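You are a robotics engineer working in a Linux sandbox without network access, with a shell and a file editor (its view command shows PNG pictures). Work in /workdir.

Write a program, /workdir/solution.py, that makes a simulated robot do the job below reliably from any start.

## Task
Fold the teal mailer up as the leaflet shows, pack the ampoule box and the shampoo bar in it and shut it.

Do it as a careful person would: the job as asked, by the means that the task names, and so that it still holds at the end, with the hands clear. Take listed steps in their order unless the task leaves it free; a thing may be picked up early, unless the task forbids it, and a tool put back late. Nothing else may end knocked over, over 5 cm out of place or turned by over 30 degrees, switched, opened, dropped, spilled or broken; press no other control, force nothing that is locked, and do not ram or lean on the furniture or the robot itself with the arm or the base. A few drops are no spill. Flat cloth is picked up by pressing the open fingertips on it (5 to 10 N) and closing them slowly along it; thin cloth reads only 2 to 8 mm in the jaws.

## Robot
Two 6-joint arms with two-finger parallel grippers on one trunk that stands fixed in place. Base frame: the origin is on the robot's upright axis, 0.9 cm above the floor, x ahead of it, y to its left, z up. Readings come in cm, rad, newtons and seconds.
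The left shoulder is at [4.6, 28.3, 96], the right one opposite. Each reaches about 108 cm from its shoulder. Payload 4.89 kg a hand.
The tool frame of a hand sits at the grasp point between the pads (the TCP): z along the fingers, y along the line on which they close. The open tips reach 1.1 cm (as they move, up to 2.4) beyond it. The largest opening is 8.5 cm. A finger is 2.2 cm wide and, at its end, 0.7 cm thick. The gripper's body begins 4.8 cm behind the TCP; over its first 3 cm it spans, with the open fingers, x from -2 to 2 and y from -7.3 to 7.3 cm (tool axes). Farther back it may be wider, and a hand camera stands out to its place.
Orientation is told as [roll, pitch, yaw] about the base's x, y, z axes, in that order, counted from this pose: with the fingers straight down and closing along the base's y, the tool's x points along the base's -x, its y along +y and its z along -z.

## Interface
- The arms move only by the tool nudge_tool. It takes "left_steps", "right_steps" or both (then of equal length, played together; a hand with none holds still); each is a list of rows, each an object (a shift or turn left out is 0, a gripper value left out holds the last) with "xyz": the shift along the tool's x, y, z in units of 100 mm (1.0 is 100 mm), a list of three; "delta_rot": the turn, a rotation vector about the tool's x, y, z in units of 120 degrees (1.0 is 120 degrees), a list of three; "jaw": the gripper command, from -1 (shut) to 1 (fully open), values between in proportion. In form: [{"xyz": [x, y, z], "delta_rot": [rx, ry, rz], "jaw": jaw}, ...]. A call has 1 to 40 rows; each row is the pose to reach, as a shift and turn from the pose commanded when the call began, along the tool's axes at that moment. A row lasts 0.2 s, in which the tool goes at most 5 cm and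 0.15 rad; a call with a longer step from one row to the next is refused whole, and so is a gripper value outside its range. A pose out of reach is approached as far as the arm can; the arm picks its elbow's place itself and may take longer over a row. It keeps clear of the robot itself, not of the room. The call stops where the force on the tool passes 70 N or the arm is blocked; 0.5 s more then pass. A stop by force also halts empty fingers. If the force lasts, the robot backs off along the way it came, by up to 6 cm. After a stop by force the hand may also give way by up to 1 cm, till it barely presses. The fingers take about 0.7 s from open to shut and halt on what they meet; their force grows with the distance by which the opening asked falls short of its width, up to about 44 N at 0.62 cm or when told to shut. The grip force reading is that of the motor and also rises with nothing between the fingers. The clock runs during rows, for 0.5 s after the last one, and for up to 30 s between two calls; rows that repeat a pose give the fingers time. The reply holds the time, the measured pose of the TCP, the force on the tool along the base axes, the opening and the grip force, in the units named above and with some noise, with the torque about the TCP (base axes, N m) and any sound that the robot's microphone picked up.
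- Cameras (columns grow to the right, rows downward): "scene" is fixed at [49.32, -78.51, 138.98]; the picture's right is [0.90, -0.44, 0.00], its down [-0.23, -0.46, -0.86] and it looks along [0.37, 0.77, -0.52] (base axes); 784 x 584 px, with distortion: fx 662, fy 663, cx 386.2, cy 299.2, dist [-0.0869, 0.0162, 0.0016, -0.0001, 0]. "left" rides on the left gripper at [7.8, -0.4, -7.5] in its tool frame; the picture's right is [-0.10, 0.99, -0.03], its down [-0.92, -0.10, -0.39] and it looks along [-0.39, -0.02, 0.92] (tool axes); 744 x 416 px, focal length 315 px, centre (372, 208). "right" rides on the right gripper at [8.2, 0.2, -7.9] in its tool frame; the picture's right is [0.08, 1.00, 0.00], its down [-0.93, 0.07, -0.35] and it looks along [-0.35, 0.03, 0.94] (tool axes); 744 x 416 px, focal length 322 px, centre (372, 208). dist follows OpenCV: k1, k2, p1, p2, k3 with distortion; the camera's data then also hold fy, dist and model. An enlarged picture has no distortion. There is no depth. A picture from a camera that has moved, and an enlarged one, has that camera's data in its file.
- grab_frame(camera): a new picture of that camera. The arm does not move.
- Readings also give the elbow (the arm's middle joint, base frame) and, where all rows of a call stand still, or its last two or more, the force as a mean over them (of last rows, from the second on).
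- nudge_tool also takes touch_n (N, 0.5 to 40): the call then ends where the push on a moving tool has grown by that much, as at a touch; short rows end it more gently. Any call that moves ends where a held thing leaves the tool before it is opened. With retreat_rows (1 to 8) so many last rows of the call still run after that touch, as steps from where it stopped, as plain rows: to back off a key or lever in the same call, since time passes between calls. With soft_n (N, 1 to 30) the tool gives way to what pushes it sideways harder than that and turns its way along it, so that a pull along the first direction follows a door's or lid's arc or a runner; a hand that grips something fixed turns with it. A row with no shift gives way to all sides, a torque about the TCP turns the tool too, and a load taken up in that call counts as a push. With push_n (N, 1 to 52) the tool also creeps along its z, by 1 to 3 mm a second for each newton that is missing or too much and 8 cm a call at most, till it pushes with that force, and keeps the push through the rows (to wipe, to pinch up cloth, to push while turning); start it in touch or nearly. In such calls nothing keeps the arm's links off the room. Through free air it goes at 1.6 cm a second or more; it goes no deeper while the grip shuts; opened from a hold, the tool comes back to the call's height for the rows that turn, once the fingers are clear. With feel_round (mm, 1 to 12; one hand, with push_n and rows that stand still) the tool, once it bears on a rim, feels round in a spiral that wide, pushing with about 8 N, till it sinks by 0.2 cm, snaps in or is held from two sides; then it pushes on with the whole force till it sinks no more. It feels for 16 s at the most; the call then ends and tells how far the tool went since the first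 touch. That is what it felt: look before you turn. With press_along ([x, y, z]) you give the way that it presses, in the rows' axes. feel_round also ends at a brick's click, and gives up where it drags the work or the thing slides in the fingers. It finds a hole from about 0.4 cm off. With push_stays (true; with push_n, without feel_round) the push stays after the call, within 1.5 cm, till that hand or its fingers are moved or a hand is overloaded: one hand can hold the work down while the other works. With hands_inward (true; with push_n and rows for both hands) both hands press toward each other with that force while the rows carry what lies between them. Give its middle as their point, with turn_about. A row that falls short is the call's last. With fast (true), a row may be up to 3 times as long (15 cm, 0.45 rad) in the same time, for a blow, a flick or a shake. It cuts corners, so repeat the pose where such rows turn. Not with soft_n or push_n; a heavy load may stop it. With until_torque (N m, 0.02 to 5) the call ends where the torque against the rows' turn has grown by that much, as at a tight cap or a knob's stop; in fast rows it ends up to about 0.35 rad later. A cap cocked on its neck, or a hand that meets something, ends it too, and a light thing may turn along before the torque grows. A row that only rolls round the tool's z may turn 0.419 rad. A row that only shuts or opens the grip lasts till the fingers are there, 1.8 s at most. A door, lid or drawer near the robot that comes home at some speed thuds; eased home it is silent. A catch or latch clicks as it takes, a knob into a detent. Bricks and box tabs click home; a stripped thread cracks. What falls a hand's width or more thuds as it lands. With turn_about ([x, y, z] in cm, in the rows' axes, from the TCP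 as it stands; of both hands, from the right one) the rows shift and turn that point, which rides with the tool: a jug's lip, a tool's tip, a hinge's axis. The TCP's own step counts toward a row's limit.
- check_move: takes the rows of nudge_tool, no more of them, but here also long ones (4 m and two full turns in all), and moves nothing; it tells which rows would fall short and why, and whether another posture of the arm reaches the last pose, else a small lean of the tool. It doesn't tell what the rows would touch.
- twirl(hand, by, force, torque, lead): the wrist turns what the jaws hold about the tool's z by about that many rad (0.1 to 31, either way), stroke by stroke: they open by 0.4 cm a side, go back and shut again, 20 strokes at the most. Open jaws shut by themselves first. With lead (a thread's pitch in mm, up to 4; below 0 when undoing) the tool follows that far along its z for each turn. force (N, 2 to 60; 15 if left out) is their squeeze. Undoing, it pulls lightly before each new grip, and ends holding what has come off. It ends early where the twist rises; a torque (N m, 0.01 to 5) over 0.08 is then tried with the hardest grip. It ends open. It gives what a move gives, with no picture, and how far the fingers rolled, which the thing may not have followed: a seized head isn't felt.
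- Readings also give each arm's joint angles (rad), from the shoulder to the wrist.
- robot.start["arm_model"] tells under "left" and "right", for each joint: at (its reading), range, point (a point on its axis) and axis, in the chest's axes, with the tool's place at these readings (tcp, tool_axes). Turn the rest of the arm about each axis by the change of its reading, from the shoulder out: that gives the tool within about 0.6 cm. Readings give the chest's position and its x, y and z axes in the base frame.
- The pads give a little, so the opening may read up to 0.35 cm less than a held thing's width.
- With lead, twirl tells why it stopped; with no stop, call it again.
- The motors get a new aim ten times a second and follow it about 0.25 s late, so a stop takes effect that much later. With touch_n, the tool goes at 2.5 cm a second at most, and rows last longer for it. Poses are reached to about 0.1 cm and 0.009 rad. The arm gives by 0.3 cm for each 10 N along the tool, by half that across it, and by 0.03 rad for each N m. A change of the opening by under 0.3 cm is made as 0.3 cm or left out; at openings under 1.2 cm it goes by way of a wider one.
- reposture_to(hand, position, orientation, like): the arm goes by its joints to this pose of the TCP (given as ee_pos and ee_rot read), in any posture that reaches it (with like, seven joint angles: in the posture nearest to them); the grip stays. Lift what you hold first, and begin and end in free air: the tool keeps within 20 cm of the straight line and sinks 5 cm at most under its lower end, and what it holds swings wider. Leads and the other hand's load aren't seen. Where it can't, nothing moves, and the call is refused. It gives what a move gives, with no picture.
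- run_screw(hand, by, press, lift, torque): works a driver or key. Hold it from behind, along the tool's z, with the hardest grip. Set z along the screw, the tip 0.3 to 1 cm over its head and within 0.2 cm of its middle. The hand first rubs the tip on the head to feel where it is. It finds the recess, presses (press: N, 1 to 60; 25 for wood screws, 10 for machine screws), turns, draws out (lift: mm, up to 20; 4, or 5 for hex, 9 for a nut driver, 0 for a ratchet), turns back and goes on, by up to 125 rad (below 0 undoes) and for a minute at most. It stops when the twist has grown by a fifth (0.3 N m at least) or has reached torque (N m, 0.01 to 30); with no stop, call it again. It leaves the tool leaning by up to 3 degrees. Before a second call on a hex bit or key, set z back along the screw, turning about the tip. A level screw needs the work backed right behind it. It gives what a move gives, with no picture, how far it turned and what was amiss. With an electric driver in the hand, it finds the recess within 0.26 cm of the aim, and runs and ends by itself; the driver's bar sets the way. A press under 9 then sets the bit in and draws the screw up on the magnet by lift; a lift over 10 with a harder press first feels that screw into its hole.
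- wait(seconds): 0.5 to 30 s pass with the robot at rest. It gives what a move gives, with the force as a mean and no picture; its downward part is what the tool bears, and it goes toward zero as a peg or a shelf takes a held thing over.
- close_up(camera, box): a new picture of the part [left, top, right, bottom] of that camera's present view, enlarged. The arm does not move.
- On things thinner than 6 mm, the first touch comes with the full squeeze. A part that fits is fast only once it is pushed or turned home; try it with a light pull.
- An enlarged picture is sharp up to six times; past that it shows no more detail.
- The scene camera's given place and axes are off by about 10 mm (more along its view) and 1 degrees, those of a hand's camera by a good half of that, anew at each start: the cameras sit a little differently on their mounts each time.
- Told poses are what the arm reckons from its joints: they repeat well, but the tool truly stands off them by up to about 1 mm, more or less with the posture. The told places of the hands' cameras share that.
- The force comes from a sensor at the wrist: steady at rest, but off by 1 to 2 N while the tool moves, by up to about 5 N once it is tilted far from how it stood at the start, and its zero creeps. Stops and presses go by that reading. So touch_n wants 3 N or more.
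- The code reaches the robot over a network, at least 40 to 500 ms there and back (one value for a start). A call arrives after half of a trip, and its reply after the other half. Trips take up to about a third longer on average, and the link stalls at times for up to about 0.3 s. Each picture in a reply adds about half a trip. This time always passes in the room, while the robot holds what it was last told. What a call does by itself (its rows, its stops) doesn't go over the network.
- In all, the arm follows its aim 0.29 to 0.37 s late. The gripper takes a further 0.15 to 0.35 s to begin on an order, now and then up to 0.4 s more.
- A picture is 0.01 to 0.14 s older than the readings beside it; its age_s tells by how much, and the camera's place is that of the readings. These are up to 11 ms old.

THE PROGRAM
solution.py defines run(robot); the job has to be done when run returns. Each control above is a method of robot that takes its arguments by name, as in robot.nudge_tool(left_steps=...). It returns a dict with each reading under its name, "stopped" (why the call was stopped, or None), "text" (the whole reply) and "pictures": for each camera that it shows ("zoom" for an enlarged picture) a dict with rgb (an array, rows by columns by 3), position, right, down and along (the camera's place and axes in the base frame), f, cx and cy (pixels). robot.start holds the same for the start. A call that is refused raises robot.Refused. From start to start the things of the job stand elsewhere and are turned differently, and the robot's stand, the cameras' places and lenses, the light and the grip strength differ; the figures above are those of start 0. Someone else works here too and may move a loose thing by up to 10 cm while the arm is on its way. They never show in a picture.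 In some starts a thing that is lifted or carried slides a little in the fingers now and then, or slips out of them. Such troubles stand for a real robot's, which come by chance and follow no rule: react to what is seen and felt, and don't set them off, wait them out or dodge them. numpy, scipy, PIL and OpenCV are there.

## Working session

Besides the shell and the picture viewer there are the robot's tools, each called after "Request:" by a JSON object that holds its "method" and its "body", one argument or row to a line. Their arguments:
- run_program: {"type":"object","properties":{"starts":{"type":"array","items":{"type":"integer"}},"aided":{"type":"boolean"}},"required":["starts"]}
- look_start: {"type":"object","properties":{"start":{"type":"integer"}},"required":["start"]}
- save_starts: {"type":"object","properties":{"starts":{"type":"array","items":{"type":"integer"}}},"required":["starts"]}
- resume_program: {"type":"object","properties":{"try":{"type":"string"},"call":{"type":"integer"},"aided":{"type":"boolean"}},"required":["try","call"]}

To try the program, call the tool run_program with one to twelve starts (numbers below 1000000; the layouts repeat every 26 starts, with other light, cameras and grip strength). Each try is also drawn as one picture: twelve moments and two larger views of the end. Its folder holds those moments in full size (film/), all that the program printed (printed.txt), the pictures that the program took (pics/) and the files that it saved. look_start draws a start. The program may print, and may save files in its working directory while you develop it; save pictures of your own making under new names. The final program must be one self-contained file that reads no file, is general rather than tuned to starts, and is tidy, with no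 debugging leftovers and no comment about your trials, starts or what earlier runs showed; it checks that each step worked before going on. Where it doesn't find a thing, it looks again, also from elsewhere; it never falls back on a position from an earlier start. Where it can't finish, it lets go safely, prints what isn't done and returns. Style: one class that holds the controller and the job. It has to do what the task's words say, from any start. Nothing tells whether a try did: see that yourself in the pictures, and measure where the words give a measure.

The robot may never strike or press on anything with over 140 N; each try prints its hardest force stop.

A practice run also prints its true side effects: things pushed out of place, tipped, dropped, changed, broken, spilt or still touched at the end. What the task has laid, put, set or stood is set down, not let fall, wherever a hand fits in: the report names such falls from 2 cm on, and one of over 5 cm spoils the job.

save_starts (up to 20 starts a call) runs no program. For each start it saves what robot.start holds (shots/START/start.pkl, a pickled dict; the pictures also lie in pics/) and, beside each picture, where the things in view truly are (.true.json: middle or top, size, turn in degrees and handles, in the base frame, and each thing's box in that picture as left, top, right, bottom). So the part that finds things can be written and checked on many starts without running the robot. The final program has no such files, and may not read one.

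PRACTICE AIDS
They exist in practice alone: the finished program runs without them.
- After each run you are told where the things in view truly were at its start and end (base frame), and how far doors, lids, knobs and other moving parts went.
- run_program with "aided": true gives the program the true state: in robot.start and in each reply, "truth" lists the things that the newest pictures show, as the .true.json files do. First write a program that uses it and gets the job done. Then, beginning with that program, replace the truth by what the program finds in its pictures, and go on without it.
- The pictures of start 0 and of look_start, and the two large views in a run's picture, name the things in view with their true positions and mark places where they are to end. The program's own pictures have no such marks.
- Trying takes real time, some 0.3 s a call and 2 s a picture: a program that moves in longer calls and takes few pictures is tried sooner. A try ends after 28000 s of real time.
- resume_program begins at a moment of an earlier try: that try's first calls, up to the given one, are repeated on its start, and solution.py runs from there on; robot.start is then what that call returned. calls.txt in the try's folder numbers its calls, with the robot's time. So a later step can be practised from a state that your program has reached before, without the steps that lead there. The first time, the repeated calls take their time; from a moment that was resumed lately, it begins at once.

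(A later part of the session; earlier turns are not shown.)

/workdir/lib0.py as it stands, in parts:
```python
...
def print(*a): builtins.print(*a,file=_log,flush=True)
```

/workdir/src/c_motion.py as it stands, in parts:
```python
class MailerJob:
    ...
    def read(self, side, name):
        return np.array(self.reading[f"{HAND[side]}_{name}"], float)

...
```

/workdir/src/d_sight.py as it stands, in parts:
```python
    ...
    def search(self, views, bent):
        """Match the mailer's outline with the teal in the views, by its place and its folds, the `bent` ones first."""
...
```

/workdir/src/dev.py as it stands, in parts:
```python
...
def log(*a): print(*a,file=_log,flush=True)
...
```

```bash
cd /workdir && ls runs | tail -12; ls runs/064_start70 | head -20; grep -n "" runs/064_start70/log.txt | cut -c1-220 | sed -n 1,200p | grep -n -i -E "mark|seated|pinched|rolled|raised|NOT YET|TROUBLE|==|look" | head -c 9000
```

```text
063_start66
063_start67
064_start68
064_start69
064_start70
064_start71
064_start72
064_start73
064_start74
064_start75
064_start76
064_start77
calls.txt
film
film.png
log.txt
looks.pkl
mark_back.pkl
mark_ears.pkl
mark_front.pkl
mark_handle.pkl
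mark_lbe.pkl
mark_lfe.pkl
mark_lside.pkl
mark_lwing.pkl
mark_rbe.pkl
mark_rside.pkl
mark_sqf.pkl
mark_square.pkl
mark_survey.pkl
pics
printed.txt
2:2:58 #13 == survey  | e(-0.08,-0.05,0.01,0.2)
4:4:MARK survey 60.9
5:5:72 #16 look 0.95 0.76 0.00  | e(-0.11,-0.09,0.01,0.3)
6:6:78 #19 look 0.97 0.88 0.00 R[-5,-3,35]o6.4 | e(-0.10,-0.08,0.01,0.3)
9:9:102 #22 look 0.94 0.73 0.00 R[-4,-5,34]o6.4 | e(-0.01,-0.07,0.01,-0.0) Lbe=26(27)
10:10:102 #22 look 0.94 0.73 0.00 R[-4,-5,34]o6.4 | e(-0.01,-0.07,0.01,-0.0)
12:12:121 #25 look 0.96 0.85 0.00 R[-3,-4,34]o6.4 | e(-0.13,-0.08,0.01,0.1) Lbe=65(66)
13:13:121 #25 look 0.96 0.85 0.00 R[-3,-4,34]o6.4 | e(-0.13,-0.08,0.01,0.1)
14:14:121 #25 == handle R[-3,-4,34]o6.4 | e(-0.13,-0.08,0.01,0.1)
15:15:MARK handle 124.6
17:17:139 #28 look 0.97 0.84 0.00  | e(-0.04,-0.05,0.01,-0.1)
18:18:158 #31 look 0.97 0.86 0.00  | e(-0.08,-0.01,0.01,0.4)
19:19:164 #34 look 0.94 0.77 0.00  | e(-0.10,-0.02,0.01,0.4)
20:20:169 #37 look 0.96 0.85 0.00 R[-9,-4,35]o0.0 | e(-0.08,-0.10,0.01,-0.5)
22:22:207 #40 look 0.97 0.85 0.00  | e(-0.05,-0.03,0.01,0.2) front=86(87) Lfe=-11(-12) Rfe=-11(-11)
23:23:207 #40 look 0.97 0.82 0.00  | e(-0.05,-0.03,0.01,0.2)
24:24:207 #40 == front  | e(-0.05,-0.03,0.01,0.2)
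25:25:MARK front 209.9
27:27:216 #43 look 0.94 0.73 0.00  | e(-0.02,-0.02,0.01,0.1)
28:28:230 #46 look 0.95 0.81 0.00  | e(-0.07,-0.02,0.01,0.1)
29:29:240 #49 look 0.96 0.90 0.00 L[5,0,-1]o2.0 | e(-0.02,0.01,0.01,-0.1)
31:31:271 #52 look 0.90 0.82 0.00  | e(-0.06,-0.01,0.01,0.2) Lbe=7(8) Rbe=-8(-9)
32:32:271 #52 look 0.89 0.81 0.00  | e(-0.06,0.00,0.01,0.2) Lfe=-11(-11)
33:33:271 #52 == back  | e(-0.06,-0.01,0.01,0.2)
34:34:MARK back 274.4
35:35:278 #55 look 0.90 0.78 0.00  | e(-0.02,-0.02,0.01,0.1) front=85(85) back=85(85)
36:36:284 #58 look 0.95 0.89 0.00 R[-6,-2,34]o6.8 | e(-0.07,-0.07,0.01,0.0)
38:38:312 #61 look 0.59 0.22 0.12 R[-3,-1,35]o6.8 | e(-0.02,-0.03,0.01,-0.1) Lbe=93(91)
39:39:312 #61 look 0.86 0.39 0.02 R[-3,-1,35]o6.8 | e(-0.03,-0.01,0.01,-0.1) Lbe=93(94)
40:40:312 #61 == lbe R[-3,-1,35]o6.8 | e(-0.03,-0.01,0.01,-0.1)
41:41:MARK lbe 315.1
43:43:338 #64 look 0.84 0.39 0.01 R[-3,0,34]o6.8 | e(-0.02,-0.03,0.01,-0.2) Lfe=91(93)
44:44:338 #64 look 0.83 0.39 0.01 R[-3,0,34]o6.8 | e(-0.01,-0.03,0.01,-0.1)
45:45:338 #64 == lfe R[-3,0,34]o6.8 | e(-0.02,-0.03,0.01,-0.2)
46:46:MARK lfe 341.4
48:48:355 #67 look 0.80 0.60 0.07  | e(-0.07,-0.04,0.01,-0.0) front=80(81) Lo=0
49:49:355 #67 look 0.81 0.60 0.07  | e(-0.08,-0.04,0.01,0.0) Lfe=91(85)
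50:50:373 #70 look 0.80 0.17 0.00  | e(-0.08,-0.11,0.01,-0.1) Lfe=91(90)
51:51:373 #70 look 0.86 0.74 0.00  | e(-0.08,-0.13,0.01,-0.1) Lfe=91(85)
52:52:379 #73 look 0.89 0.79 0.00  | e(-0.06,-0.07,0.01,-0.1)
53:53:385 #76 look 0.86 0.75 0.01 L[-3,-8,35]o6.8 | e(-0.03,-0.10,0.01,-0.2)
55:55:413 #79 look 0.89 0.76 0.00 L[-1,-6,34]o6.8 | e(-0.02,-0.07,0.01,0.0) Rbe=92(86)
56:56:413 #79 look 0.74 0.41 0.00 L[-1,-6,34]o6.8 | e(-0.02,-0.06,0.01,0.0) Lfe=91(88)
57:57:413 #79 == rbe L[-1,-6,34]o6.8 | e(-0.02,-0.07,0.01,0.0) Lfe=91(86)
58:58:MARK rbe 415.8
60:60:439 #82 look 0.78 0.50 0.03 L[-1,-5,34]o6.8 | e(0.02,-0.05,0.01,-0.1) Rfe=92(93) Rbe=92(91)
61:61:439 #82 look 0.77 0.50 0.03 L[-1,-5,34]o6.8 | e(0.03,-0.07,0.01,-0.1) Rbe=92(94)
62:62:439 #82 == ears L[-1,-5,34]o6.8 | e(0.02,-0.05,0.01,-0.1) Rbe=92(91)
63:63:MARK ears 442.2
65:65:455 #85 look 0.77 0.50 0.06 L[0,-4,33]o6.8 | e(-0.06,-0.10,0.01,-0.1) front=86(86) Lbe=93(93)
66:66:455 #85 look 0.78 0.50 0.06 L[0,-4,33]o6.8 | e(-0.06,-0.10,0.01,-0.1)
67:67:455 #85 == sqf L[0,-4,33]o6.8 | e(-0.06,-0.10,0.01,-0.1)
68:68:MARK sqf 458.6
70:70:475 #88 look 0.77 0.25 0.00 L[-1,-4,33]o6.8 | e(-0.11,0.02,0.01,0.1) back=85(91) Rw=2
71:71:475 #88 look 0.80 0.34 0.01 L[-1,-4,33]o6.8 | e(-0.12,0.01,0.01,0.1) back=85(85) Rbe=92(89)
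72:72:475 #88 == square L[-1,-4,33]o6.8 | e(-0.11,0.02,0.01,0.1) back=85(91) Rbe=92(91)
73:73:MARK square 478.8
74:74:493 #91 look 0.75 0.15 0.00  | e(-0.06,-0.13,0.01,0.1) back=85(86) Lbe=93(95)
75:75:493 #91 look 0.95 0.80 0.00  | e(-0.07,-0.11,0.01,0.1) Lfe=91(92)
76:76:499 #94 look 0.94 0.71 0.00 L[-10,-2,34]o0.0 | e(-0.04,-0.05,0.01,0.1)
79:79:530 #94 raised L[-6,-1,36]o0.0 | e(-0.12,-0.17,0.01,0.1) Ro=90 Rt=32 Ri=12
80:80:533 #97 look 0.77 0.60 0.00 L[-6,0,36]o0.0 | e(0.01,-0.07,0.01,0.3) Lbe=93(96) Ro=47(47) Rt=17(14) Ri=6(10)
81:81:533 #97 look 0.77 0.60 0.00 L[-6,0,36]o0.0 | e(0.02,-0.02,0.01,0.3) back=85(90) lid=1(11)
82:82:561 #97 rolled L[-5,-1,36]o0.0 | e(0.01,-0.07,0.01,0.3) back=86(86) lid=1(1) Rbe=90(90) Ro=90 Rt=98 Ri=51
83:83:578 #97 pinched 0.91 L[-4,-1,35]o0.0 R[0,2,4]o0.9 | e(-0.09,-0.08,0.01,0.3) Rfe=90(94) Rt=71 Ri=109
85:85:586 #97 seated 1 [ 2.22 -9.26  0.88] L[-2,-1,35]o0.0 R[-4,-7,49]o0.9 | e(-0.09,-0.08,0.01,0.3) front=88(87) back=88 Rt=92 Ri=88
86:86:596 #97 seated 1 [ 2.07 -9.18  0.69] L[-1,-1,33]o0.0 R[-4,-4,44]o1.1 | e(-0.09,-0.08,0.01,0.3) Rt=94 Ri=86
87:87:606 #97 seated 1 [ 2.02 -9.    0.64] L[-1,-1,33]o0.0 R[-2,-6,45]o2.0 | e(-0.09,-0.08,0.01,0.3)
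88:88:616 #100 look 0.96 0.94 0.00 L[-4,-2,35]o0.0 | e(-0.02,-0.04,0.01,0.6) back=88(88) flap=-0(-180) Ro=90(90) Rt=94(90)
89:89:616 #100 == rside L[-4,-2,35]o0.0 | e(-0.02,-0.04,0.01,0.6) front=88(88)
90:90:MARK rside 619.1
91:91:633 #103 look 0.97 0.95 0.00  | e(-0.01,-0.06,0.01,0.6) Ri=86(90)
92:92:639 #106 look 0.98 0.97 0.00 R[-6,-6,34]o0.0 | e(0.01,-0.06,0.01,0.6)
95:95:670 #106 raised R[-4,-5,34]o0.0 | e(0.01,-0.06,0.01,0.6) Lo=90 Lt=13 Li=37
96:96:673 #109 look 0.97 0.90 0.00 R[-4,-6,34]o0.0 | e(0.06,-0.06,0.01,0.9) Lo=47(48) Lt=4(9) Li=20(13)
97:97:673 #109 look 0.97 0.90 0.00 R[-4,-6,34]o0.0 | e(0.06,-0.06,0.01,0.9) Lt=4(7) Li=20(16)
98:98:699 #109 rolled R[-3,-5,34]o0.0 | e(-0.04,-0.08,0.01,0.9) Lo=90 Lt=96(9) Li=51(13)
99:99:716 #109 pinched 1.52 L[-5,-4,8]o1.5 R[-2,-4,33]o0.0 | e(-0.14,-0.09,0.01,0.9) Lbe=90(96) Lt=74 Li=98
100:100:726 #112 look 1.00 1.00 0.00 R[-2,-4,34]o0.0 | e(-0.06,-0.05,0.01,0.6) Lo=89(89) Lt=72(50) Li=101(50) Rfe=90(90)
101:101:726 #112 look 0.98 0.85 0.00 R[-2,-4,34]o0.0 | e(-0.06,-0.02,0.01,0.6) Lo=89(106)
102:102:726 #112 == lside R[-2,-4,34]o0.0 | e(-0.06,-0.05,0.01,0.6) Lo=89(90) Lt=72(90) Li=101(90)
103:103:MARK lside 730.1
105:105:742 #115 look 0.58 0.38 0.18  | e(0.13,-0.03,0.01,-0.4) Lfe=89(90) Lbe=89(90) Lo=52 Li=60
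106:106:742 #115 look 0.59 0.45 0.18  | e(0.11,-0.03,0.01,-0.3) flap=-0(-190)
107:107:760 #118 look 0.64 0.50 0.11  | e(0.04,0.00,0.01,-0.2) flap=-0(-180) Lt=55
108:108:760 #118 look 0.66 0.50 0.10  | e(0.04,0.00,0.01,-0.2) flap=-0(-139)
109:109:766 #121 look 0.74 0.38 0.01  | e(0.05,-0.02,0.01,-0.1) flap=-0(-180)
110:110:766 #121 look 0.74 0.38 0.01  | e(0.05,-0.02,0.01,-0.1)
111:111:772 #124 look 0.77 0.62 0.05 R[-3,-1,36]o4.2 | e(-0.05,-0.03,0.01,0.0) lid=1(-1)
112:112:772 #124 look 0.76 0.62 0.04 R[-3,-1,36]o4.2 | e(-0.05,-0.03,0.01,0.1)
114:114:805 #127 look 0.49 0.21 0.21 R[-2,-1,34]o4.2 | e(0.05,-0.06,0.01,-0.5) lid=-1(-3) Lw=89(90)
115:115:805 #127 look 0.57 0.21 0.10 R[-2,-1,34]o4.2 | e(0.04,-0.05,0.01,-0.5) flap=-0(-124) Lw=89(101)
116:116:805 #127 == lwing R[-2,-1,34]o4.2 | e(0.04,-0.05,0.01,-0.5)
117:117:MARK lwing 808.3
119:119:820 #130 look 0.40 0.42 0.17  | e(0.00,0.06,0.01,0.3)
120:120:820 #130 look 0.51 0.42 0.17  | e(-0.04,0.07,0.01,0.5) flap=-0(-136) Lw=88(92)
121:121:826 #133 look 0.55 0.18 0.09  | e(-0.04,0.04,0.01,0.5) flap=-0(-116)
122:122:826 #133 look 0.59 0.19 0.09  | e(-0.05,-0.00,0.01,0.5) Lw=88(89)
123:123:834 #136 look 0.45 0.45 0.19  | e(-0.02,0.05,0.01,0.4)
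124:124:834 #136 look 0.50 0.50 0.19  | e(-0.04,0.06,0.01,0.5) flap=-0(-135) Lw=88(93)
125:125:841 #139 look 0.58 0.19 0.09  | e(-0.04,-0.01,0.01,0.5) flap=-0(-117) Lw=88(89)
126:126:841 #139 look 0.58 0.19 0.09  | e(-0.04,-0.01,0.01,0.5)
127:127:848 #142 look 0.46 0.42 0.18  | e(0.01,0.05,0.01,0.2)
128:128:848 #142 look 0.49 0.42 0.17  | e(0.02,0.06,0.01,0.2) flap=-0(-138) Lw=88(92)
129:129:855 #145 look 0.58 0.19 0.09  | e(-0.05,-0.00,0.01,0.5) flap=-0(-117) Lw=88(89)
130:130:855 #145 look 0.58 0.19 0.09  | e(-0.04,0.00,0.01,0.5)
131:131:855 #146 == TROUBLE fold the lid's right wing: the mailer doesn't stay where it was seen approach<pinch<carry<arrange<prepare<fold_wing  | e(-0.05,-0.00,0.01,0.5)
132:132:861 #149 look 0.63 0.31 0.07  | e(-0.09,-0.01,0.01,0.8)
133:133:861 #149 look 0.65 0.31 0.06  | e(-0.09,-0.02,0.01,0.8)
135:135:868 #152 look 0.47 0.42 0.18  | e(0.00,0.04,0.01,0.2)
136:136:868 #152 look 0.50 0.42 0.18  | e(0.01,0.05,0.01,0.2) flap=-0(-139) Lw=88(91)
137:137:875 #155 look 0.59 0.19 0.09  | e(-0.05,-0.03,0.01,0.5) flap=-0(-117) Lw=88(89)
138:138:875 #155 look 0.59 0.19 0.09  | e(-0.05,-0.02,0.01,0.5)
139:139:882 #158 look 0.44 0.42 0.18  | e(0.02,0.04,0.01,0.2)
140:140:882 #158 look 0.49 0.42 0.18  | e(0.03,0.05,0.01,0.1) flap=-0(-139) Lw=88(86)
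141:141:890 #161 look 0.57 0.19 0.09  | e(-0.05,0.01,0.01,0.5) flap=-0(-117) Lw=88(89)
142:142:890 #161 look 0.57 0.19 0.09  | e(-0.05,0.01,0.01,0.5)
143:143:896 #164 look 0.49 0.45 0.18  | e(0.01,0.03,0.01,0.2)
144:144:896 #164 look 0.50 0.42 0.18  | e(-0.00,0.05,0.01,0.3) flap=-0(-138) Lw=88(87)
145:145:904 #167 look 0.59 0.21 0.09  | e(-0.04,-0.00,0.01,0.5) flap=-0(-117) Lw=88(
```

```bash
cd /workdir && cat src/d_sight.py
```

```text
    # ------------------------------------------------------------ looking

    def view(self, camera, picture=None):
        """A camera's picture with its corrected place and with what the arms hide in it."""
        picture = picture or self.robot.grab_frame(camera=camera)["pictures"][camera]
        told = told_frame(picture)
        view = SimpleNamespace(camera=camera, told=told, frame=told @ self.mount[camera], lens=picture.get("dist"),
                               focal=np.array([picture["f"], picture.get("fy", picture["f"])]),
                               centre=np.array([picture["cx"], picture["cy"]]) - 0.5, wood=self.wood[camera],
                               rgb=cv2.GaussianBlur(np.float32(picture["rgb"]), (3, 3), 0.6))
        view.hidden = np.zeros(view.rgb.shape[:2], np.float32)
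        for side in HAND:
            self.hide_arm(view, side)
        view.tint = tint_of(cv2.blur(view.rgb, (3, 3))) - view.wood
        view.votes = np.float32(np.clip(10 * teal(view.tint), -1, 1) * (1 - view.hidden))[::2, ::2].copy()
        return view

    def hide_arm(self, view, side):
        eye, along, tool = view.frame[:3, 3], view.frame[:3, 2], self.tool(side)
        own = view.camera == HAND[side]
        for part in hand_parts(self.opening(side))[:14 if own else None]:
            points = apply(tool, part)
            points = points[(points - eye) @ along > 1]
            if len(points):
                paint(view.hidden, project(view, points), 8 if own else 4)
        for point in [] if own else arm_spine(self.chain[side], self.joints(side)):
            depth = (point - eye) @ along
            if depth > 8:
                around = np.arange(0, 360, 30)
                rim = point + 7 * np.c_[cosd(around), sind(around)] @ tool_axes(point - eye, X).T[:2]
                paint(view.hidden, project(view, rim))

    def outlines(self, base, folds=None):
        poses = panel_poses(self.panels, base, {**self.folds, **(folds or {})})
        return [apply(poses[name], outline) for name, (*_, outline) in self.panels.items()]

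    def cover(self, views, base, folds=None):
        return overlap(views, self.outlines(base, folds))

    def refine(self, views, folds=None, level=0.001, size=None, cameras=(), reaches=(2, 1.2, 0.6, 0.3, 0.3)):
        """Fit the mailer to the edges in the views, and tell what share of its edges is where it should be:
        of all of them, and of those of the panel that fits worst.

        Its place is always fitted; `folds`, `level` and `size` tell how far those may be off, and
        the mounts of the `cameras` are corrected along with it.
        """
        folds = folds or {}
        base, lengths, angles, mount = self.base, self.size, dict(self.folds), dict(self.mount)
        spread = np.r_[3, 3, level, 15, list(folds.values()), [size] * 3 * bool(size), [0.7] * 6 * len(cameras)]
        counts, values, matches = rim_counts(self.panels), 0 * spread, []
        rims = functools.lru_cache(lambda lengths: rim_samples(blank_panels(*lengths), counts))

        def adopt(values):
            place, bends, growth, mounts = np.split(values, np.cumsum([4, len(folds), 3 * bool(size)]))
            self.base = base @ level_pose(*place)
            self.folds.update({name: angles.get(name, 0) + bend for name, bend in zip(folds, bends)})
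            if size:
                self.size = lengths + growth
                self.panels = blank_panels(*self.size)
            for name, row in zip(cameras, mounts.reshape(-1, 6)):
                self.mount[name] = mount[name] @ small_pose(row)
            for view in views:
                view.frame = view.told @ self.mount[view.camera]
            return panel_poses(self.panels, self.base, self.folds)

        def misses(values):
            poses = adopt(values)
            numbers, flat = rims(tuple(self.size))[:2]
            return np.concatenate([edge_misses(m, placed(poses, numbers[m.index], flat[m.index] + m.faces))
                                   for m in matches])

        for reach in reaches:
            poses = adopt(values)
            matches = [match_card(view, self.panels, poses, rims(tuple(self.size)), reach) for view in views]
            matches = [match for match in matches if match]
            if not matches:
                return 0.0, 0.0
            values = settle(misses, values, spread, reach / 2.5)
        numbers = np.concatenate([rims(tuple(self.size))[0][m.index] for m in matches])
        met = np.bincount(numbers, np.abs(misses(values)) < 0.18, len(self.panels))
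        expected = sum(np.bincount(m.expected, minlength=len(self.panels)) for m in matches)
        return met.sum() / max(expected.sum(), 80), ((met + 8) / (expected + 8)).min()

    def search(self, views, bent):
        """Match the mailer's outline with the teal in the views, by its place and its folds, the `bent` ones first."""
        def state(values):
            folds = dict(zip(self.folds, values[3:] + list(self.folds.values())))
            return self.base @ level_pose(*values[:2], 0, values[2]), {**folds, **self.locked}

        def score(values):
            return self.cover(views, *state(values)) - abs(values[2]) - 0.15 * np.abs(values[3:]).sum()

        unbent = np.zeros(len(self.folds))
        places = [climb(lambda place: score(np.r_[place, unbent]), (x, y, 0), (3, 3, 12))
                  for x, y in ((0, 0), (7, 0), (-7, 0), (0, 7), (0, -7))]
        place, _ = max(places, key=lambda pair: pair[1])
        undone = np.array([-bent.get(name, 0.0) for name in self.folds])
        start = max((np.r_[shift, share * undone] for shift in (0 * place, place) for share in (0, -0.5, 0.5, 1)),
                    key=score)
        self.base, self.folds = state(climb(score, start, np.r_[1, 1, 4, unbent + 40], 4)[0])

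    def look(self, side, bent=None):
        """Measure the mailer's place and folds; `bent` holds a guess for each crease that was just worked.

        If the cameras can't make it out, this hand looks from elsewhere.
        """
        bent = bent or {}
        base, folds = self.base, {**self.folds, **bent}
        for around in (None, 0, 60 * side):
            if around is not None:
                self.overlook(side, around)
            views, fits = [self.view(camera) for camera in CAMERAS], []
            for doubt in (3, 10):
                self.base, self.folds = base, dict(folds)
                if fits:
                    self.search(views, bent)
                loose = {name: 25 if name in bent else doubt for name in folds if name not in self.locked}
                share, worst = self.refine(views, loose)
                left_over = max(stray(view, self.outlines(self.base)) for view in views)
                self.note("look %.2f %.2f %.2f" % (share - left_over, worst, left_over))
                if share > 0.7 and worst > 0.45 and left_over < 0.04 and not bent:
                    return views
                fits.append((share - left_over - 0.03 * len(fits), self.base, self.folds))
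            share, self.base, self.folds = max(fits, key=lambda fit: fit[0])
            if share > 0.5:
                return views
            self.base, self.folds = base, dict(folds)
        raise RuntimeError("the mailer can't be made out")

    def find_blank(self, views):
        """Search the views for the flat blank, knowing nothing of its place."""
        def cover(place):
            return self.cover(views, level_pose(*place))

        spots = [on_level(view, 2 * pixel, level) for view in views for pixel in blobs(view.votes > 0, 2)
                 for level in range(55, 96, 8)]
        starts = [max((np.r_[spot - 6 * turn(Z, heading) @ X, heading] for spot in spots), key=cover)
                  for heading in range(0, 360, 20) if spots]
        found = [climb(cover, start, (4, 4, 2, 10), 4) for start in starts]
        size, mount = self.size, self.mount
        for place, _ in sorted(found, key=lambda pair: -pair[1])[:4]:
            self.base, self.mount = level_pose(*place), dict(mount)
            if self.refine(views, level=3, size=1, cameras=CAMERAS, reaches=(3, 2, 1.2, 0.6, 0.3))[0] > 0.65:
                return True
            self.base, self.size, self.panels, self.mount = None, size, blank_panels(*size), mount
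        return False

    def under_blank(self, points):
        return first_face(self.panels, panel_poses(self.panels, self.base, {}), apply(self.base, 900 * Z), points) >= 0

    def learn_wood(self, views):
        """Take each camera's colour cast from the bench around the flat blank."""
        _, flat, _, outward = rim_samples(self.panels, rim_counts(self.panels))
        around = apply(self.base, (flat + 1.5 * outward)[flat[:, 0] > 0])
        around = around[~self.under_blank(around)]
        for camera in CAMERAS:
            tints = [sample(view.tint, pixels)[sample(view.votes, pixels / 2) == -1] + view.wood
                     for view in views if view.camera == camera for pixels in [project(view, around)]]
            if sum(map(len, tints)) > 40:
                self.wood[camera] = np.median(np.vstack(tints), axis=0)
        for view in views:
            view.tint, view.wood = view.tint + view.wood - self.wood[view.camera], self.wood[view.camera]

    def map_bench(self, views):
        """Find the bench's front edge, and how high things may stand wherever no view shows bare wood."""
        grid = np.mgrid[-40:45, -75:50]
        cells = np.c_[grid.reshape(2, -1).T, np.zeros(grid[0].size)] + apply(self.base, -CARD / 2 * Z)
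        beside = ~self.under_blank(cells)
        woods = [bare_wood(view) for view in views]

        def count(images, points):
            return sum(sample(image, project(view, points)) for view, image in zip(views, images))

        seen = count([1 - view.hidden for view in views], cells)
        self.bench = dividing_line(cells[beside], ((count(woods, cells) - 0.6 * seen) / np.maximum(seen, 2))[beside])
        for (view, wood), (*_, outline) in itertools.product(zip(views, woods), self.panels.values()):
            corners = ahead_of(view, apply(self.base, outline))
            if len(corners):
                paint(wood, project(view, corners), 5)
        taken = beside & (self.depth(cells) > 2) & (seen > 0.5) & (count(woods, cells) < 0.51 * seen)
        solid = np.cumprod([taken] + [count(woods, cells + height * Z) < 0.5 for height in range(1, 25)], axis=0)
        self.clutter = hull_points(np.uint8(solid.sum(axis=0)).reshape(grid.shape[1:])) + cells[0]

    def aim_camera(self, side, target, range_, around=0):
        """Aim a hand's camera at a point, from the arm's side turned by `around`."""
        homeward = self.homeward(side, target)
        for lean in range(0, 60, 10):
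            axes = tool_axes(-cosd(lean) * Z - sind(lean) * homeward, turn(Z, around) @ homeward)
            goal = pose(target - axes @ apply(self.rig[side], (0, -0.15 * range_, range_)), axes)
            if self.reaches(side, [goal], 2) and self.clearance(goal, FULL_OPENING, self.obstacles(side)) > ROOM:
                return self.travel(side, goal, opening=FULL_OPENING)

    def overlook(self, side, around=0):
        """Aim a hand's camera at the whole mailer from above."""
        card = self.card_points()
        self.aim_camera(side, apply(self.base, (card.min(axis=0) + card.max(axis=0)) / 2), 36, around)

    def view_from(self, side, target, range_, around=0):
        self.aim_camera(side, target, range_, around)
        return self.view(HAND[side])

    def park(self, side):
        """Take a hand well to its own side of the mailer."""
        goal = pose((50, side * max(side * self.base[1, 3] + 40, 25), self.base[2, 3] + 24), FINGERS_DOWN)
        if distance(self.aim[side], goal) > 3:
            self.travel(side, goal)

    def assume_level(self):
        """Until the bench is mapped, take it to reach everywhere at the blank's height."""
        self.bench = pose((self.base[2, 3] - CARD / 2) * Z)

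    def feel_level(self):
        """Touch the flat blank to learn the height of the bench."""
        above = tip_pose(apply(self.base, (0, 3, 1.2)), FINGERS_DOWN)
        self.travel(LEFT, pose(3 * Z) @ above, opening=0.0)
        self.move(LEFT, above, step=1.0)
        if not self.touch(LEFT, -3 * Z):
            raise RuntimeError("the blank wasn't felt where it was seen")
        self.base[2, 3] = self.aim[LEFT][2, 3] - TIP + TOUCH_OVERRUN - CARD / 2
        self.move(LEFT, self.shifted(LEFT, 8 * Z))

    def survey(self, attempt):
        """Find and measure the blank, calibrate the cameras on it and map the bench."""
        self.mount = {camera: np.eye(4) for camera in CAMERAS}
        for side in (RIGHT, LEFT) if attempt else ():
            self.move(side, pose((60, side * (20 + 12 * attempt), 115), leaning(-X, 5 * attempt)), opening=FULL_OPENING)
        if not self.find_blank([self.view(camera) for camera in CAMERAS]):
            return False
        self.assume_level()
        middle = apply(self.base, 4 * X)
        self.park(RIGHT)
        views = [self.view_from(LEFT, middle, *place) for place in ((36, -75), (42, 0), (28, 75))]
        if self.refine(views, level=2, size=0.5, cameras=["left"])[0] < 0.65:
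            return False
        self.assume_level()
        self.feel_level()
        views.append(self.view("left"))
        self.park(LEFT)
        views.append(self.view("scene"))
        views += [self.view_from(RIGHT, middle, *place) for place in ((36, 75), (42, 0), (28, -75))]
        share, _ = self.refine(views, size=0.5, cameras=CAMERAS, reaches=(3, 2, 1.2, 0.6, 0.3, 0.2))
        self.note("calibrated %.2f" % share)
        views += [self.view_from(RIGHT, middle - 36 * Y, 36, 0), self.view("scene")]
        self.learn_wood(views)
        self.map_bench(views)
        return share > 0.65
```

```bash
cd /workdir && python3 - <<'E'
import glob,re
rows=[]
for f in sorted(glob.glob('runs/0[4-6]*/log.txt')):
    L=open(f).read().split('\n')
    for i,l in enumerate(L):
        m=re.search(r'pinched ([\d.]+)',l)
        if m:
            nxt=L[i+1:i+8]
            seated=[re.search(r'seated (\d+) \[(.*?)\]',x) for x in nxt]
            seated=[(s.group(1),s.group(2).split()[-1]) for s in seated if s]
            res=[x for x in L[i+1:i+14] if '==' in x]
            res=res[0].split('==')[1][:14] if res else ''
            rows.append((float(m.group(1)),f.split('/')[1],seated,res,l.split('|')[1].split(')',1)[1][:70]))
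print(len(rows))
import collections
print(collections.Counter(round(r[0],1) for r in rows))
for r in sorted(rows):
    if not(r[2] and r[2][0][0]!='0' and 'side' in r[3] and 'NOT' not in r[3] and r[0]<1.0): print(r)
E
```

```text
116
Counter({0.9: 56, 1.0: 52, 0.3: 4, 1.4: 2, 1.2: 1, 1.5: 1})
(0.28, '045_start37', [('0', '0.57'), ('0', '0.57')], ' NOT YET fold ', ' Rbe=90(92)')
(0.28, '045_start37', [('0', '0.57'), ('0', '0.59')], ' NOT YET fold ', '')
(0.32, '045_start37', [('0', '0.57')], ' NOT YET fold ', '')
(0.32, '045_start37', [('0', '0.59'), ('0', '0.57')], ' NOT YET fold ', '')
(0.91, '043_start9', [], ' fold_side(-1,', ' Rfe=90(92) Rt=59 Ri=121')
(0.91, '043_start9', [], ' fold_side(1,)', ' Lt=59 Li=120')
(0.91, '045_start27', [('0', '1.1')], ' rside L[-5,1,', ' Rt=59 Ri=121')
(0.91, '045_start27', [('0', '1.24')], ' lside R[-4,-3', ' Lfe=90(95) Lbe=90(95) Lt=59 Li=120')
(0.91, '045_start28', [('0', '2.42')], ' lside R[-4,-1', ' Lt=59 Li=120')
(0.91, '045_start28', [('0', '2.5')], ' rside L[-4,-2', ' Rt=60 Ri=120')
(0.91, '045_start33', [('0', '1.97')], ' lside R[-3,0,', ' Lt=59 Li=120')
(0.92, '045_start32', [('0', '2.95')], ' rside L[-5,1,', ' Rt=61 Ri=119')
(0.92, '046_start30', [('0', '1.16'), ('1', '0.74'), ('1', '0.71')], ' rside L[-6,-1', ' Rt=60 Ri=120')
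(0.92, '046_start32', [('0', '3.04'), ('1', '1.62'), ('1', '1.61')], ' lside R[-4,1,', ' Lfe=90(90) Lbe=90 Lt=60 Li=120')
(0.92, '063_start65', [('0', '0.99'), ('1', '0.56'), ('1', '0.52')], ' rside L[-2,-3', ' Ro=90 Rt=60 Ri=120')
(0.92, '063_start65', [('0', '1.08'), ('0', '0.7'), ('0', '0.69')], ' NOT YET fold ', ' Rt=58 Ri=121')
(0.92, '063_start66', [('0', '1.45'), ('1', '1.07'), ('1', '1.02')], ' rside L[-3,0,', ' Rt=60 Ri=120')
(0.92, '063_start66', [('0', '2.34'), ('1', '0.97'), ('1', '0.96')], ' lside R[-2,0,', ' Lt=66 Li=114')
(0.92, '063_start66', [('0', '2.43'), ('0', '1.24'), ('0', '1.2')], ' NOT YET fold ', ' Lt=61')
(0.93, '043_start16', [], ' fold_side(-1,', ' Rt=59 Ri=120')
(0.93, '043_start16', [], ' fold_side(1,)', ' Lt=59 Li=121')
(0.93, '046_start26', [('0', '1.85'), ('1', '1.04'), ('1', '1.03')], ' rside L[-4,0,', ' Rt=60 Ri=120')
(0.93, '051_start49', [('0', '1.68'), ('1', '0.73'), ('1', '0.67')], ' rside L[-3,-1', ' Rt=62 Ri=118')
(0.93, '051_start49', [('0', '2.35'), ('0', '0.9'), ('0', '0.88')], ' NOT YET fold ', ' Rt=59 Ri=121')
(0.96, '043_start25', [], ' fold_side(-1,', ' Rt=79 Ri=102')
(1.2, '043_start25', [], ' fold_side(1,)', ' tilt7 Lt=60 Li=119')
(1.35, '064_start77', [('1', '0.66'), ('1', '0.57'), ('1', '0.56')], ' lside R[-1,-1', ' Lt=71 Li=103')
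(1.41, '051_start48', [('1', '1.34'), ('1', '1.12'), ('1', '1.11')], ' lside R[-3,-1', ' Lt=71 Li=103')
(1.52, '064_start70', [], ' lside R[-2,-4', ' Lbe=90(96) Lt=74 Li=98')
```

```bash
cd /workdir && cat src/c_motion.py
```

```text
class MailerJob:
    """The controller of both arms and the steps of the job."""

    def __init__(self, robot):
        self.robot = robot
        self.troubles = RuntimeError, robot.Refused
        self.reading = robot.start
        chest = np.array(robot.start["chest position"])
        self.chain = {s: arm_chain(robot.start["arm_model"][HAND[s]], chest) for s in HAND}
        self.aim = {s: self.tool(s) for s in HAND}
        self.rig = {s: np.linalg.inv(self.aim[s]) @ told_frame(robot.start["pictures"][HAND[s]]) for s in HAND}
        self.mount = {camera: np.eye(4) for camera in CAMERAS}
        self.wood = {camera: np.float32([-0.05, -0.2]) for camera in CAMERAS}
        self.size = np.array([19.0, 11.0, 7.0])
        self.panels = blank_panels(*self.size)
        self.bench = None
        self.base = None
        self.folds = {}
        self.locked = {}
        self.clicks = 0
        self.clutter = np.zeros((0, 3))
        self.pressing = None
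        self.load = None
        self.packed = {}

    # ------------------------------------------------------------ readings

    def read(self, side, name):
        return np.array(self.reading[f"{HAND[side]}_{name}"], float)

    def tool(self, side):
        axes = Rotation.from_euler("xyz", self.read(side, "ee_rot")).as_matrix() @ FINGERS_DOWN
        return pose(self.read(side, "ee_pos"), axes)

    def joints(self, side):
        return np.delete(self.read(side, "joint angles"), 2)

    def opening(self, side):
        return float(np.clip(self.read(side, "opening"), 0, FULL_OPENING))

    def homeward(self, side, point):
        """The level way from a point to an arm's shoulder."""
        return unit((self.chain[side]["point"][0] - point) * (1, 1, 0))

    def toward_arm(self, side):
        """The level way from the mailer to an arm's shoulder, in the mailer's frame."""
        return self.homeward(side, self.base[:3, 3]) @ self.base[:3, :3]

    def span(self, side, point):
        return np.linalg.norm((self.chain[side]["point"][0] - point)[:2])

    def reaches(self, side, poses, spare=0.0):
        """Whether an arm can take all these poses, with some reach to spare."""
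        return all(arm_inverse(self.chain[side], pose(-more * self.homeward(side, t[:3, 3])) @ t) is not None
                   for t in poses for more in {spare, 0.0})

    # ------------------------------------------------------------ motion

    def follow(self, side, poses, step=3.0, swing=8.0, opening=None, rest=0, **options):
        """Move through the poses in rows of at most `step` cm and `swing` degrees.

        Returns False where the move was stopped on the way.
        """
        path = [self.aim[side]]
        for goal in poses:
            last = path[-1]
            angle = np.degrees(np.linalg.norm(rotvec(last[:3, :3].T @ goal[:3, :3])))
            count = int(np.ceil(max(distance(goal, last) / step, angle / swing, 1e-6)))
            path += [blend(last, goal, (i + 1) / count) for i in range(count)]
        path = path[1:] + [path[-1]] * rest
        self.pressing = None if self.pressing == side else self.pressing
        for first in range(0, len(path), 40):
            part = path[first:first + 40]
            jaw = {} if opening is None else {"jaw": float(np.clip(2 * opening / FULL_OPENING - 1, -1, 1))}
            rows = [{"xyz": (shift[:3, 3] / 10).tolist(),
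                     "delta_rot": (np.degrees(rotvec(shift[:3, :3])) / 120).tolist(), **jaw}
                    for shift in np.linalg.inv(self.aim[side]) @ np.array(part)]
            self.reading = self.robot.nudge_tool(**{HAND[side] + "_steps": rows}, **options)
            self.clicks += len(re.findall(r"heard:.*click", self.reading["text"]))
            stopped = self.reading["stopped"]
            exact = not (stopped or "push_n" in options or "out of reach" in self.reading["text"])
            self.aim[side] = part[-1] if exact else self.tool(side)
            if stopped and "left the tool" in stopped and not self.load:
                row = re.search(r"row (\d+)", stopped)
                done = first + (int(row.group(1)) if row else len(part)) - 1
                return self.follow(side, path[done:], step, swing, opening, **options)
            if stopped:
                return False
        return True

    def move(self, side, *poses, **options):
        if not self.follow(side, poses, **options) or distance(self.aim[side], poses[-1]) > 1:
            raise RuntimeError(f"the {HAND[side]} hand was stopped on its way")

    def work(self, side, *poses, **options):
        """Move through poses that are given in the mailer's frame."""
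        self.move(side, *self.base @ np.array(poses), **options)

    def shifted(self, side, shift):
        """A hand's pose, shifted along the mailer's axes."""
        return pose(self.base[:3, :3] @ shift) @ self.aim[side]

    def touch(self, side, shift, force=3.5):
        """Feel along the mailer's axes, and tell whether something was met."""
        return not self.follow(side, [self.shifted(side, shift)], step=0.07, touch_n=force)

    def press(self, side, force, seconds, **options):
        """Push straight down on what the hand touches."""
        self.follow(side, [], rest=5 * seconds, push_n=force, press_along=(-self.aim[side][2, :3]).tolist(), **options)

    def grip(self, side, opening):
        self.follow(side, [], opening=opening, rest=1)
        return self.opening(side)

    def wait(self, seconds):
        self.reading = self.robot.wait(seconds=seconds)

    # ------------------------------------------------------------ ways through free air

    def obstacles(self, side):
        """Points on all that this hand has to keep clear of."""
        other = hand_points(self.aim[-side], self.opening(-side))
        return np.vstack([other, apply(self.base, self.card_points()), self.clutter])

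    def clearances(self, tool, opening, points):
        """The room left to the fingers, to the rest of a hand and to its load, by the points and by the bench."""
        near = points[np.linalg.norm(points - apply(tool, -12 * Z), axis=1) < 25]
        depth, _, height = hand_points(np.linalg.inv(self.bench) @ tool, opening).T
        gaps = [*np.split(bar_gaps(tool, opening, near), [2]), np.maximum(height, -depth)]
        if self.load:
            place = tool @ self.load.place
            depth, _, height = apply(np.linalg.inv(self.bench), np.vstack(block_faces(place, self.load.size))).T
            gaps += [np.minimum(height, depth.mean()), block_gap(place, self.load.size, near)]
        return np.array([gap.min(initial=9.0) for gap in gaps])

    def clearance(self, tool, opening, points):
        return self.clearances(tool, opening, points).min()

    def swing_path(self, side, start, goal):
        """Poses on a straight line, turning the way that the joints' ranges allow."""
        chain = self.chain[side]
        first, last = arm_inverse(chain, start), arm_inverse(chain, goal)
        if first is None or last is None:
            return None
        count = int(max(np.abs(last - first).max() / 0.2, distance(goal, start) / 3)) + 2
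        path = [pose(blend(start, goal, share)[:3, 3], arm_forward(chain, first + share * (last - first))[0][:3, :3])
                for share in np.linspace(0, 1, count)[1:-1]]
        return path + [goal] if self.reaches(side, path) else None

    def ways_out(self, side, end, opening, points):
        """Free poses that a straight move links with this one, each with the room left on that move."""
        own = self.clearances(end, opening, points)
        ways = [(end, 0.0)]
        back, aside = self.base[:3, 0], side * self.base[:3, 1]
        for way in map(unit, (Z, -end[:3, 2], aside + 0.3 * Z, Z - 0.2 * back, Z - back)):
            spare = 0.0
            for length in np.r_[1:12, 12:29:2]:
                place = pose(length * way) @ end
                if not self.reaches(side, [place]):
                    break
                room = self.clearances(place, opening, points)
                if (room < np.minimum(own, 0) - 0.12).any() and length > 1:
                    break
                wanted = np.minimum(own, max(own.min(), 1.0)) - 0.3 + 0.05 * length
                spare = min(spare, *room - np.minimum(wanted, ROOM))
                if length % 6 == 4 and room.min() > min(own.min(), ROOM):
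                    ways.append((place, spare))
        return own.min(), ways

    def come_free(self, side):
        """Lift a hand off what it presses, and bring it back from the edge of its reach."""
        if self.pressing == side:
            self.follow(side, [pose(1.5 * Z) @ self.aim[side]], step=0.4)
        if not self.reaches(side, [self.tool(side)]):
            way_home = (blend(self.tool(side), self.chain[side]["tool"], share) for share in sweep(0.02, 1, 0.02))
            self.move(side, next(t for t in way_home if self.reaches(side, [t], 0.5)), step=1.0)

    def travel(self, side, goal, opening=None):
        """Go through free air by the shortest way that keeps clear of things."""
        self.come_free(side)
        start, points = self.tool(side), self.obstacles(side)
        before = self.opening(side)
        after = before if opening is None else opening
        (room_first, firsts), (room_last, lasts) = (self.ways_out(side, start, before, points),
                                                    self.ways_out(side, goal, after, points))
        routes = sorted(itertools.product(firsts, lasts),
                        key=lambda route: path_length([start, route[0][0], route[1][0], goal]))
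        best, best_spare = None, -np.inf
        for (first, spare_first), (last, spare_last) in routes:
            spare = min(spare_first, spare_last)
            path = self.swing_path(side, first, last) if spare > best_spare else None
            for tool in path or []:
                wanted = min(ROOM, room_first - 0.3 + 0.3 * path_length([start, tool]),
                             room_last - 0.3 + 0.3 * path_length([tool, goal]))
                room = self.clearance(tool, after, points)
                spare = min(spare, room - wanted + 3 * min(room - min(room_first, room_last, 0), 0))
                if spare <= best_spare:
                    break
            if path and spare > best_spare:
                best, best_spare = (first, path), spare
            if best_spare >= 0:
                break
        if best is None or best_spare < -ROOM:
            raise RuntimeError(f"the {HAND[side]} hand has no free way to {np.round(goal[:3, 3])}")
        self.note("travel %.1f %.0f" % (best_spare, path_length([start, best[0], *best[1], goal]))) if best_spare < 0 else 0
        self.aim[side] = start
        first, path = best
        if first is not start:
            self.move(side, first, step=np.clip(2 * room_first, 1.5, 4.0))
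        pause = [first] * (5 if abs(after - before) > 1 else 0)
        stride = np.clip(2 * room_last, 1.2, 4.0) / (distance(path[-1], goal) + 0.01)
        ending = [blend(path[-1], goal, share) for share in sweep(0, 1, stride)[1:]]
        self.move(side, *pause, *path, *ending, step=4.5 if best_spare > -0.5 else 2.0, swing=8.4, opening=opening)

    def approach(self, side, goal, opening=None):
        """Go to a pose in the mailer's frame, and follow the mailer if it has been moved meanwhile."""
        for _ in range(3):
            self.travel(side, self.base @ goal, opening)
            self.look(side)
            if distance(self.aim[side], self.base @ goal) < 0.8:
                return
        raise RuntimeError("the mailer doesn't stay where it was seen")

    def step_back(self, side):
        """Take a hand to its own side of the mailer, from where its camera overlooks it."""
        length, _, height = self.size
        for toward in (side * Y, unit(side * Y - X)):
            goal = self.base @ pose((length / 2 + 14) * toward + (-3, 0, height + 10), leaning(toward, 22))
            if self.reaches(side, [goal]):
                break
        if distance(self.aim[side], goal) > 3:
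            self.travel(side, goal)

    # ------------------------------------------------------------ the mailer's state

    def panel(self, name, folds=None):
        """Where a panel is in the mailer's frame, or where it would be with these folds."""
        return panel_poses(self.panels, np.eye(4), {**self.folds, **(folds or {})})[name]

    def card_points(self):
        poses = panel_poses(self.panels, np.eye(4), self.folds)
        return np.vstack([apply(poses[name], panel_points(outline, 0.9))
                          for name, (*_, outline) in self.panels.items()])

    def depth(self, points):
        """How far behind the bench's front edge the points lie."""
        return (points - self.bench[:3, 3]) @ self.bench[:3, 0]
```

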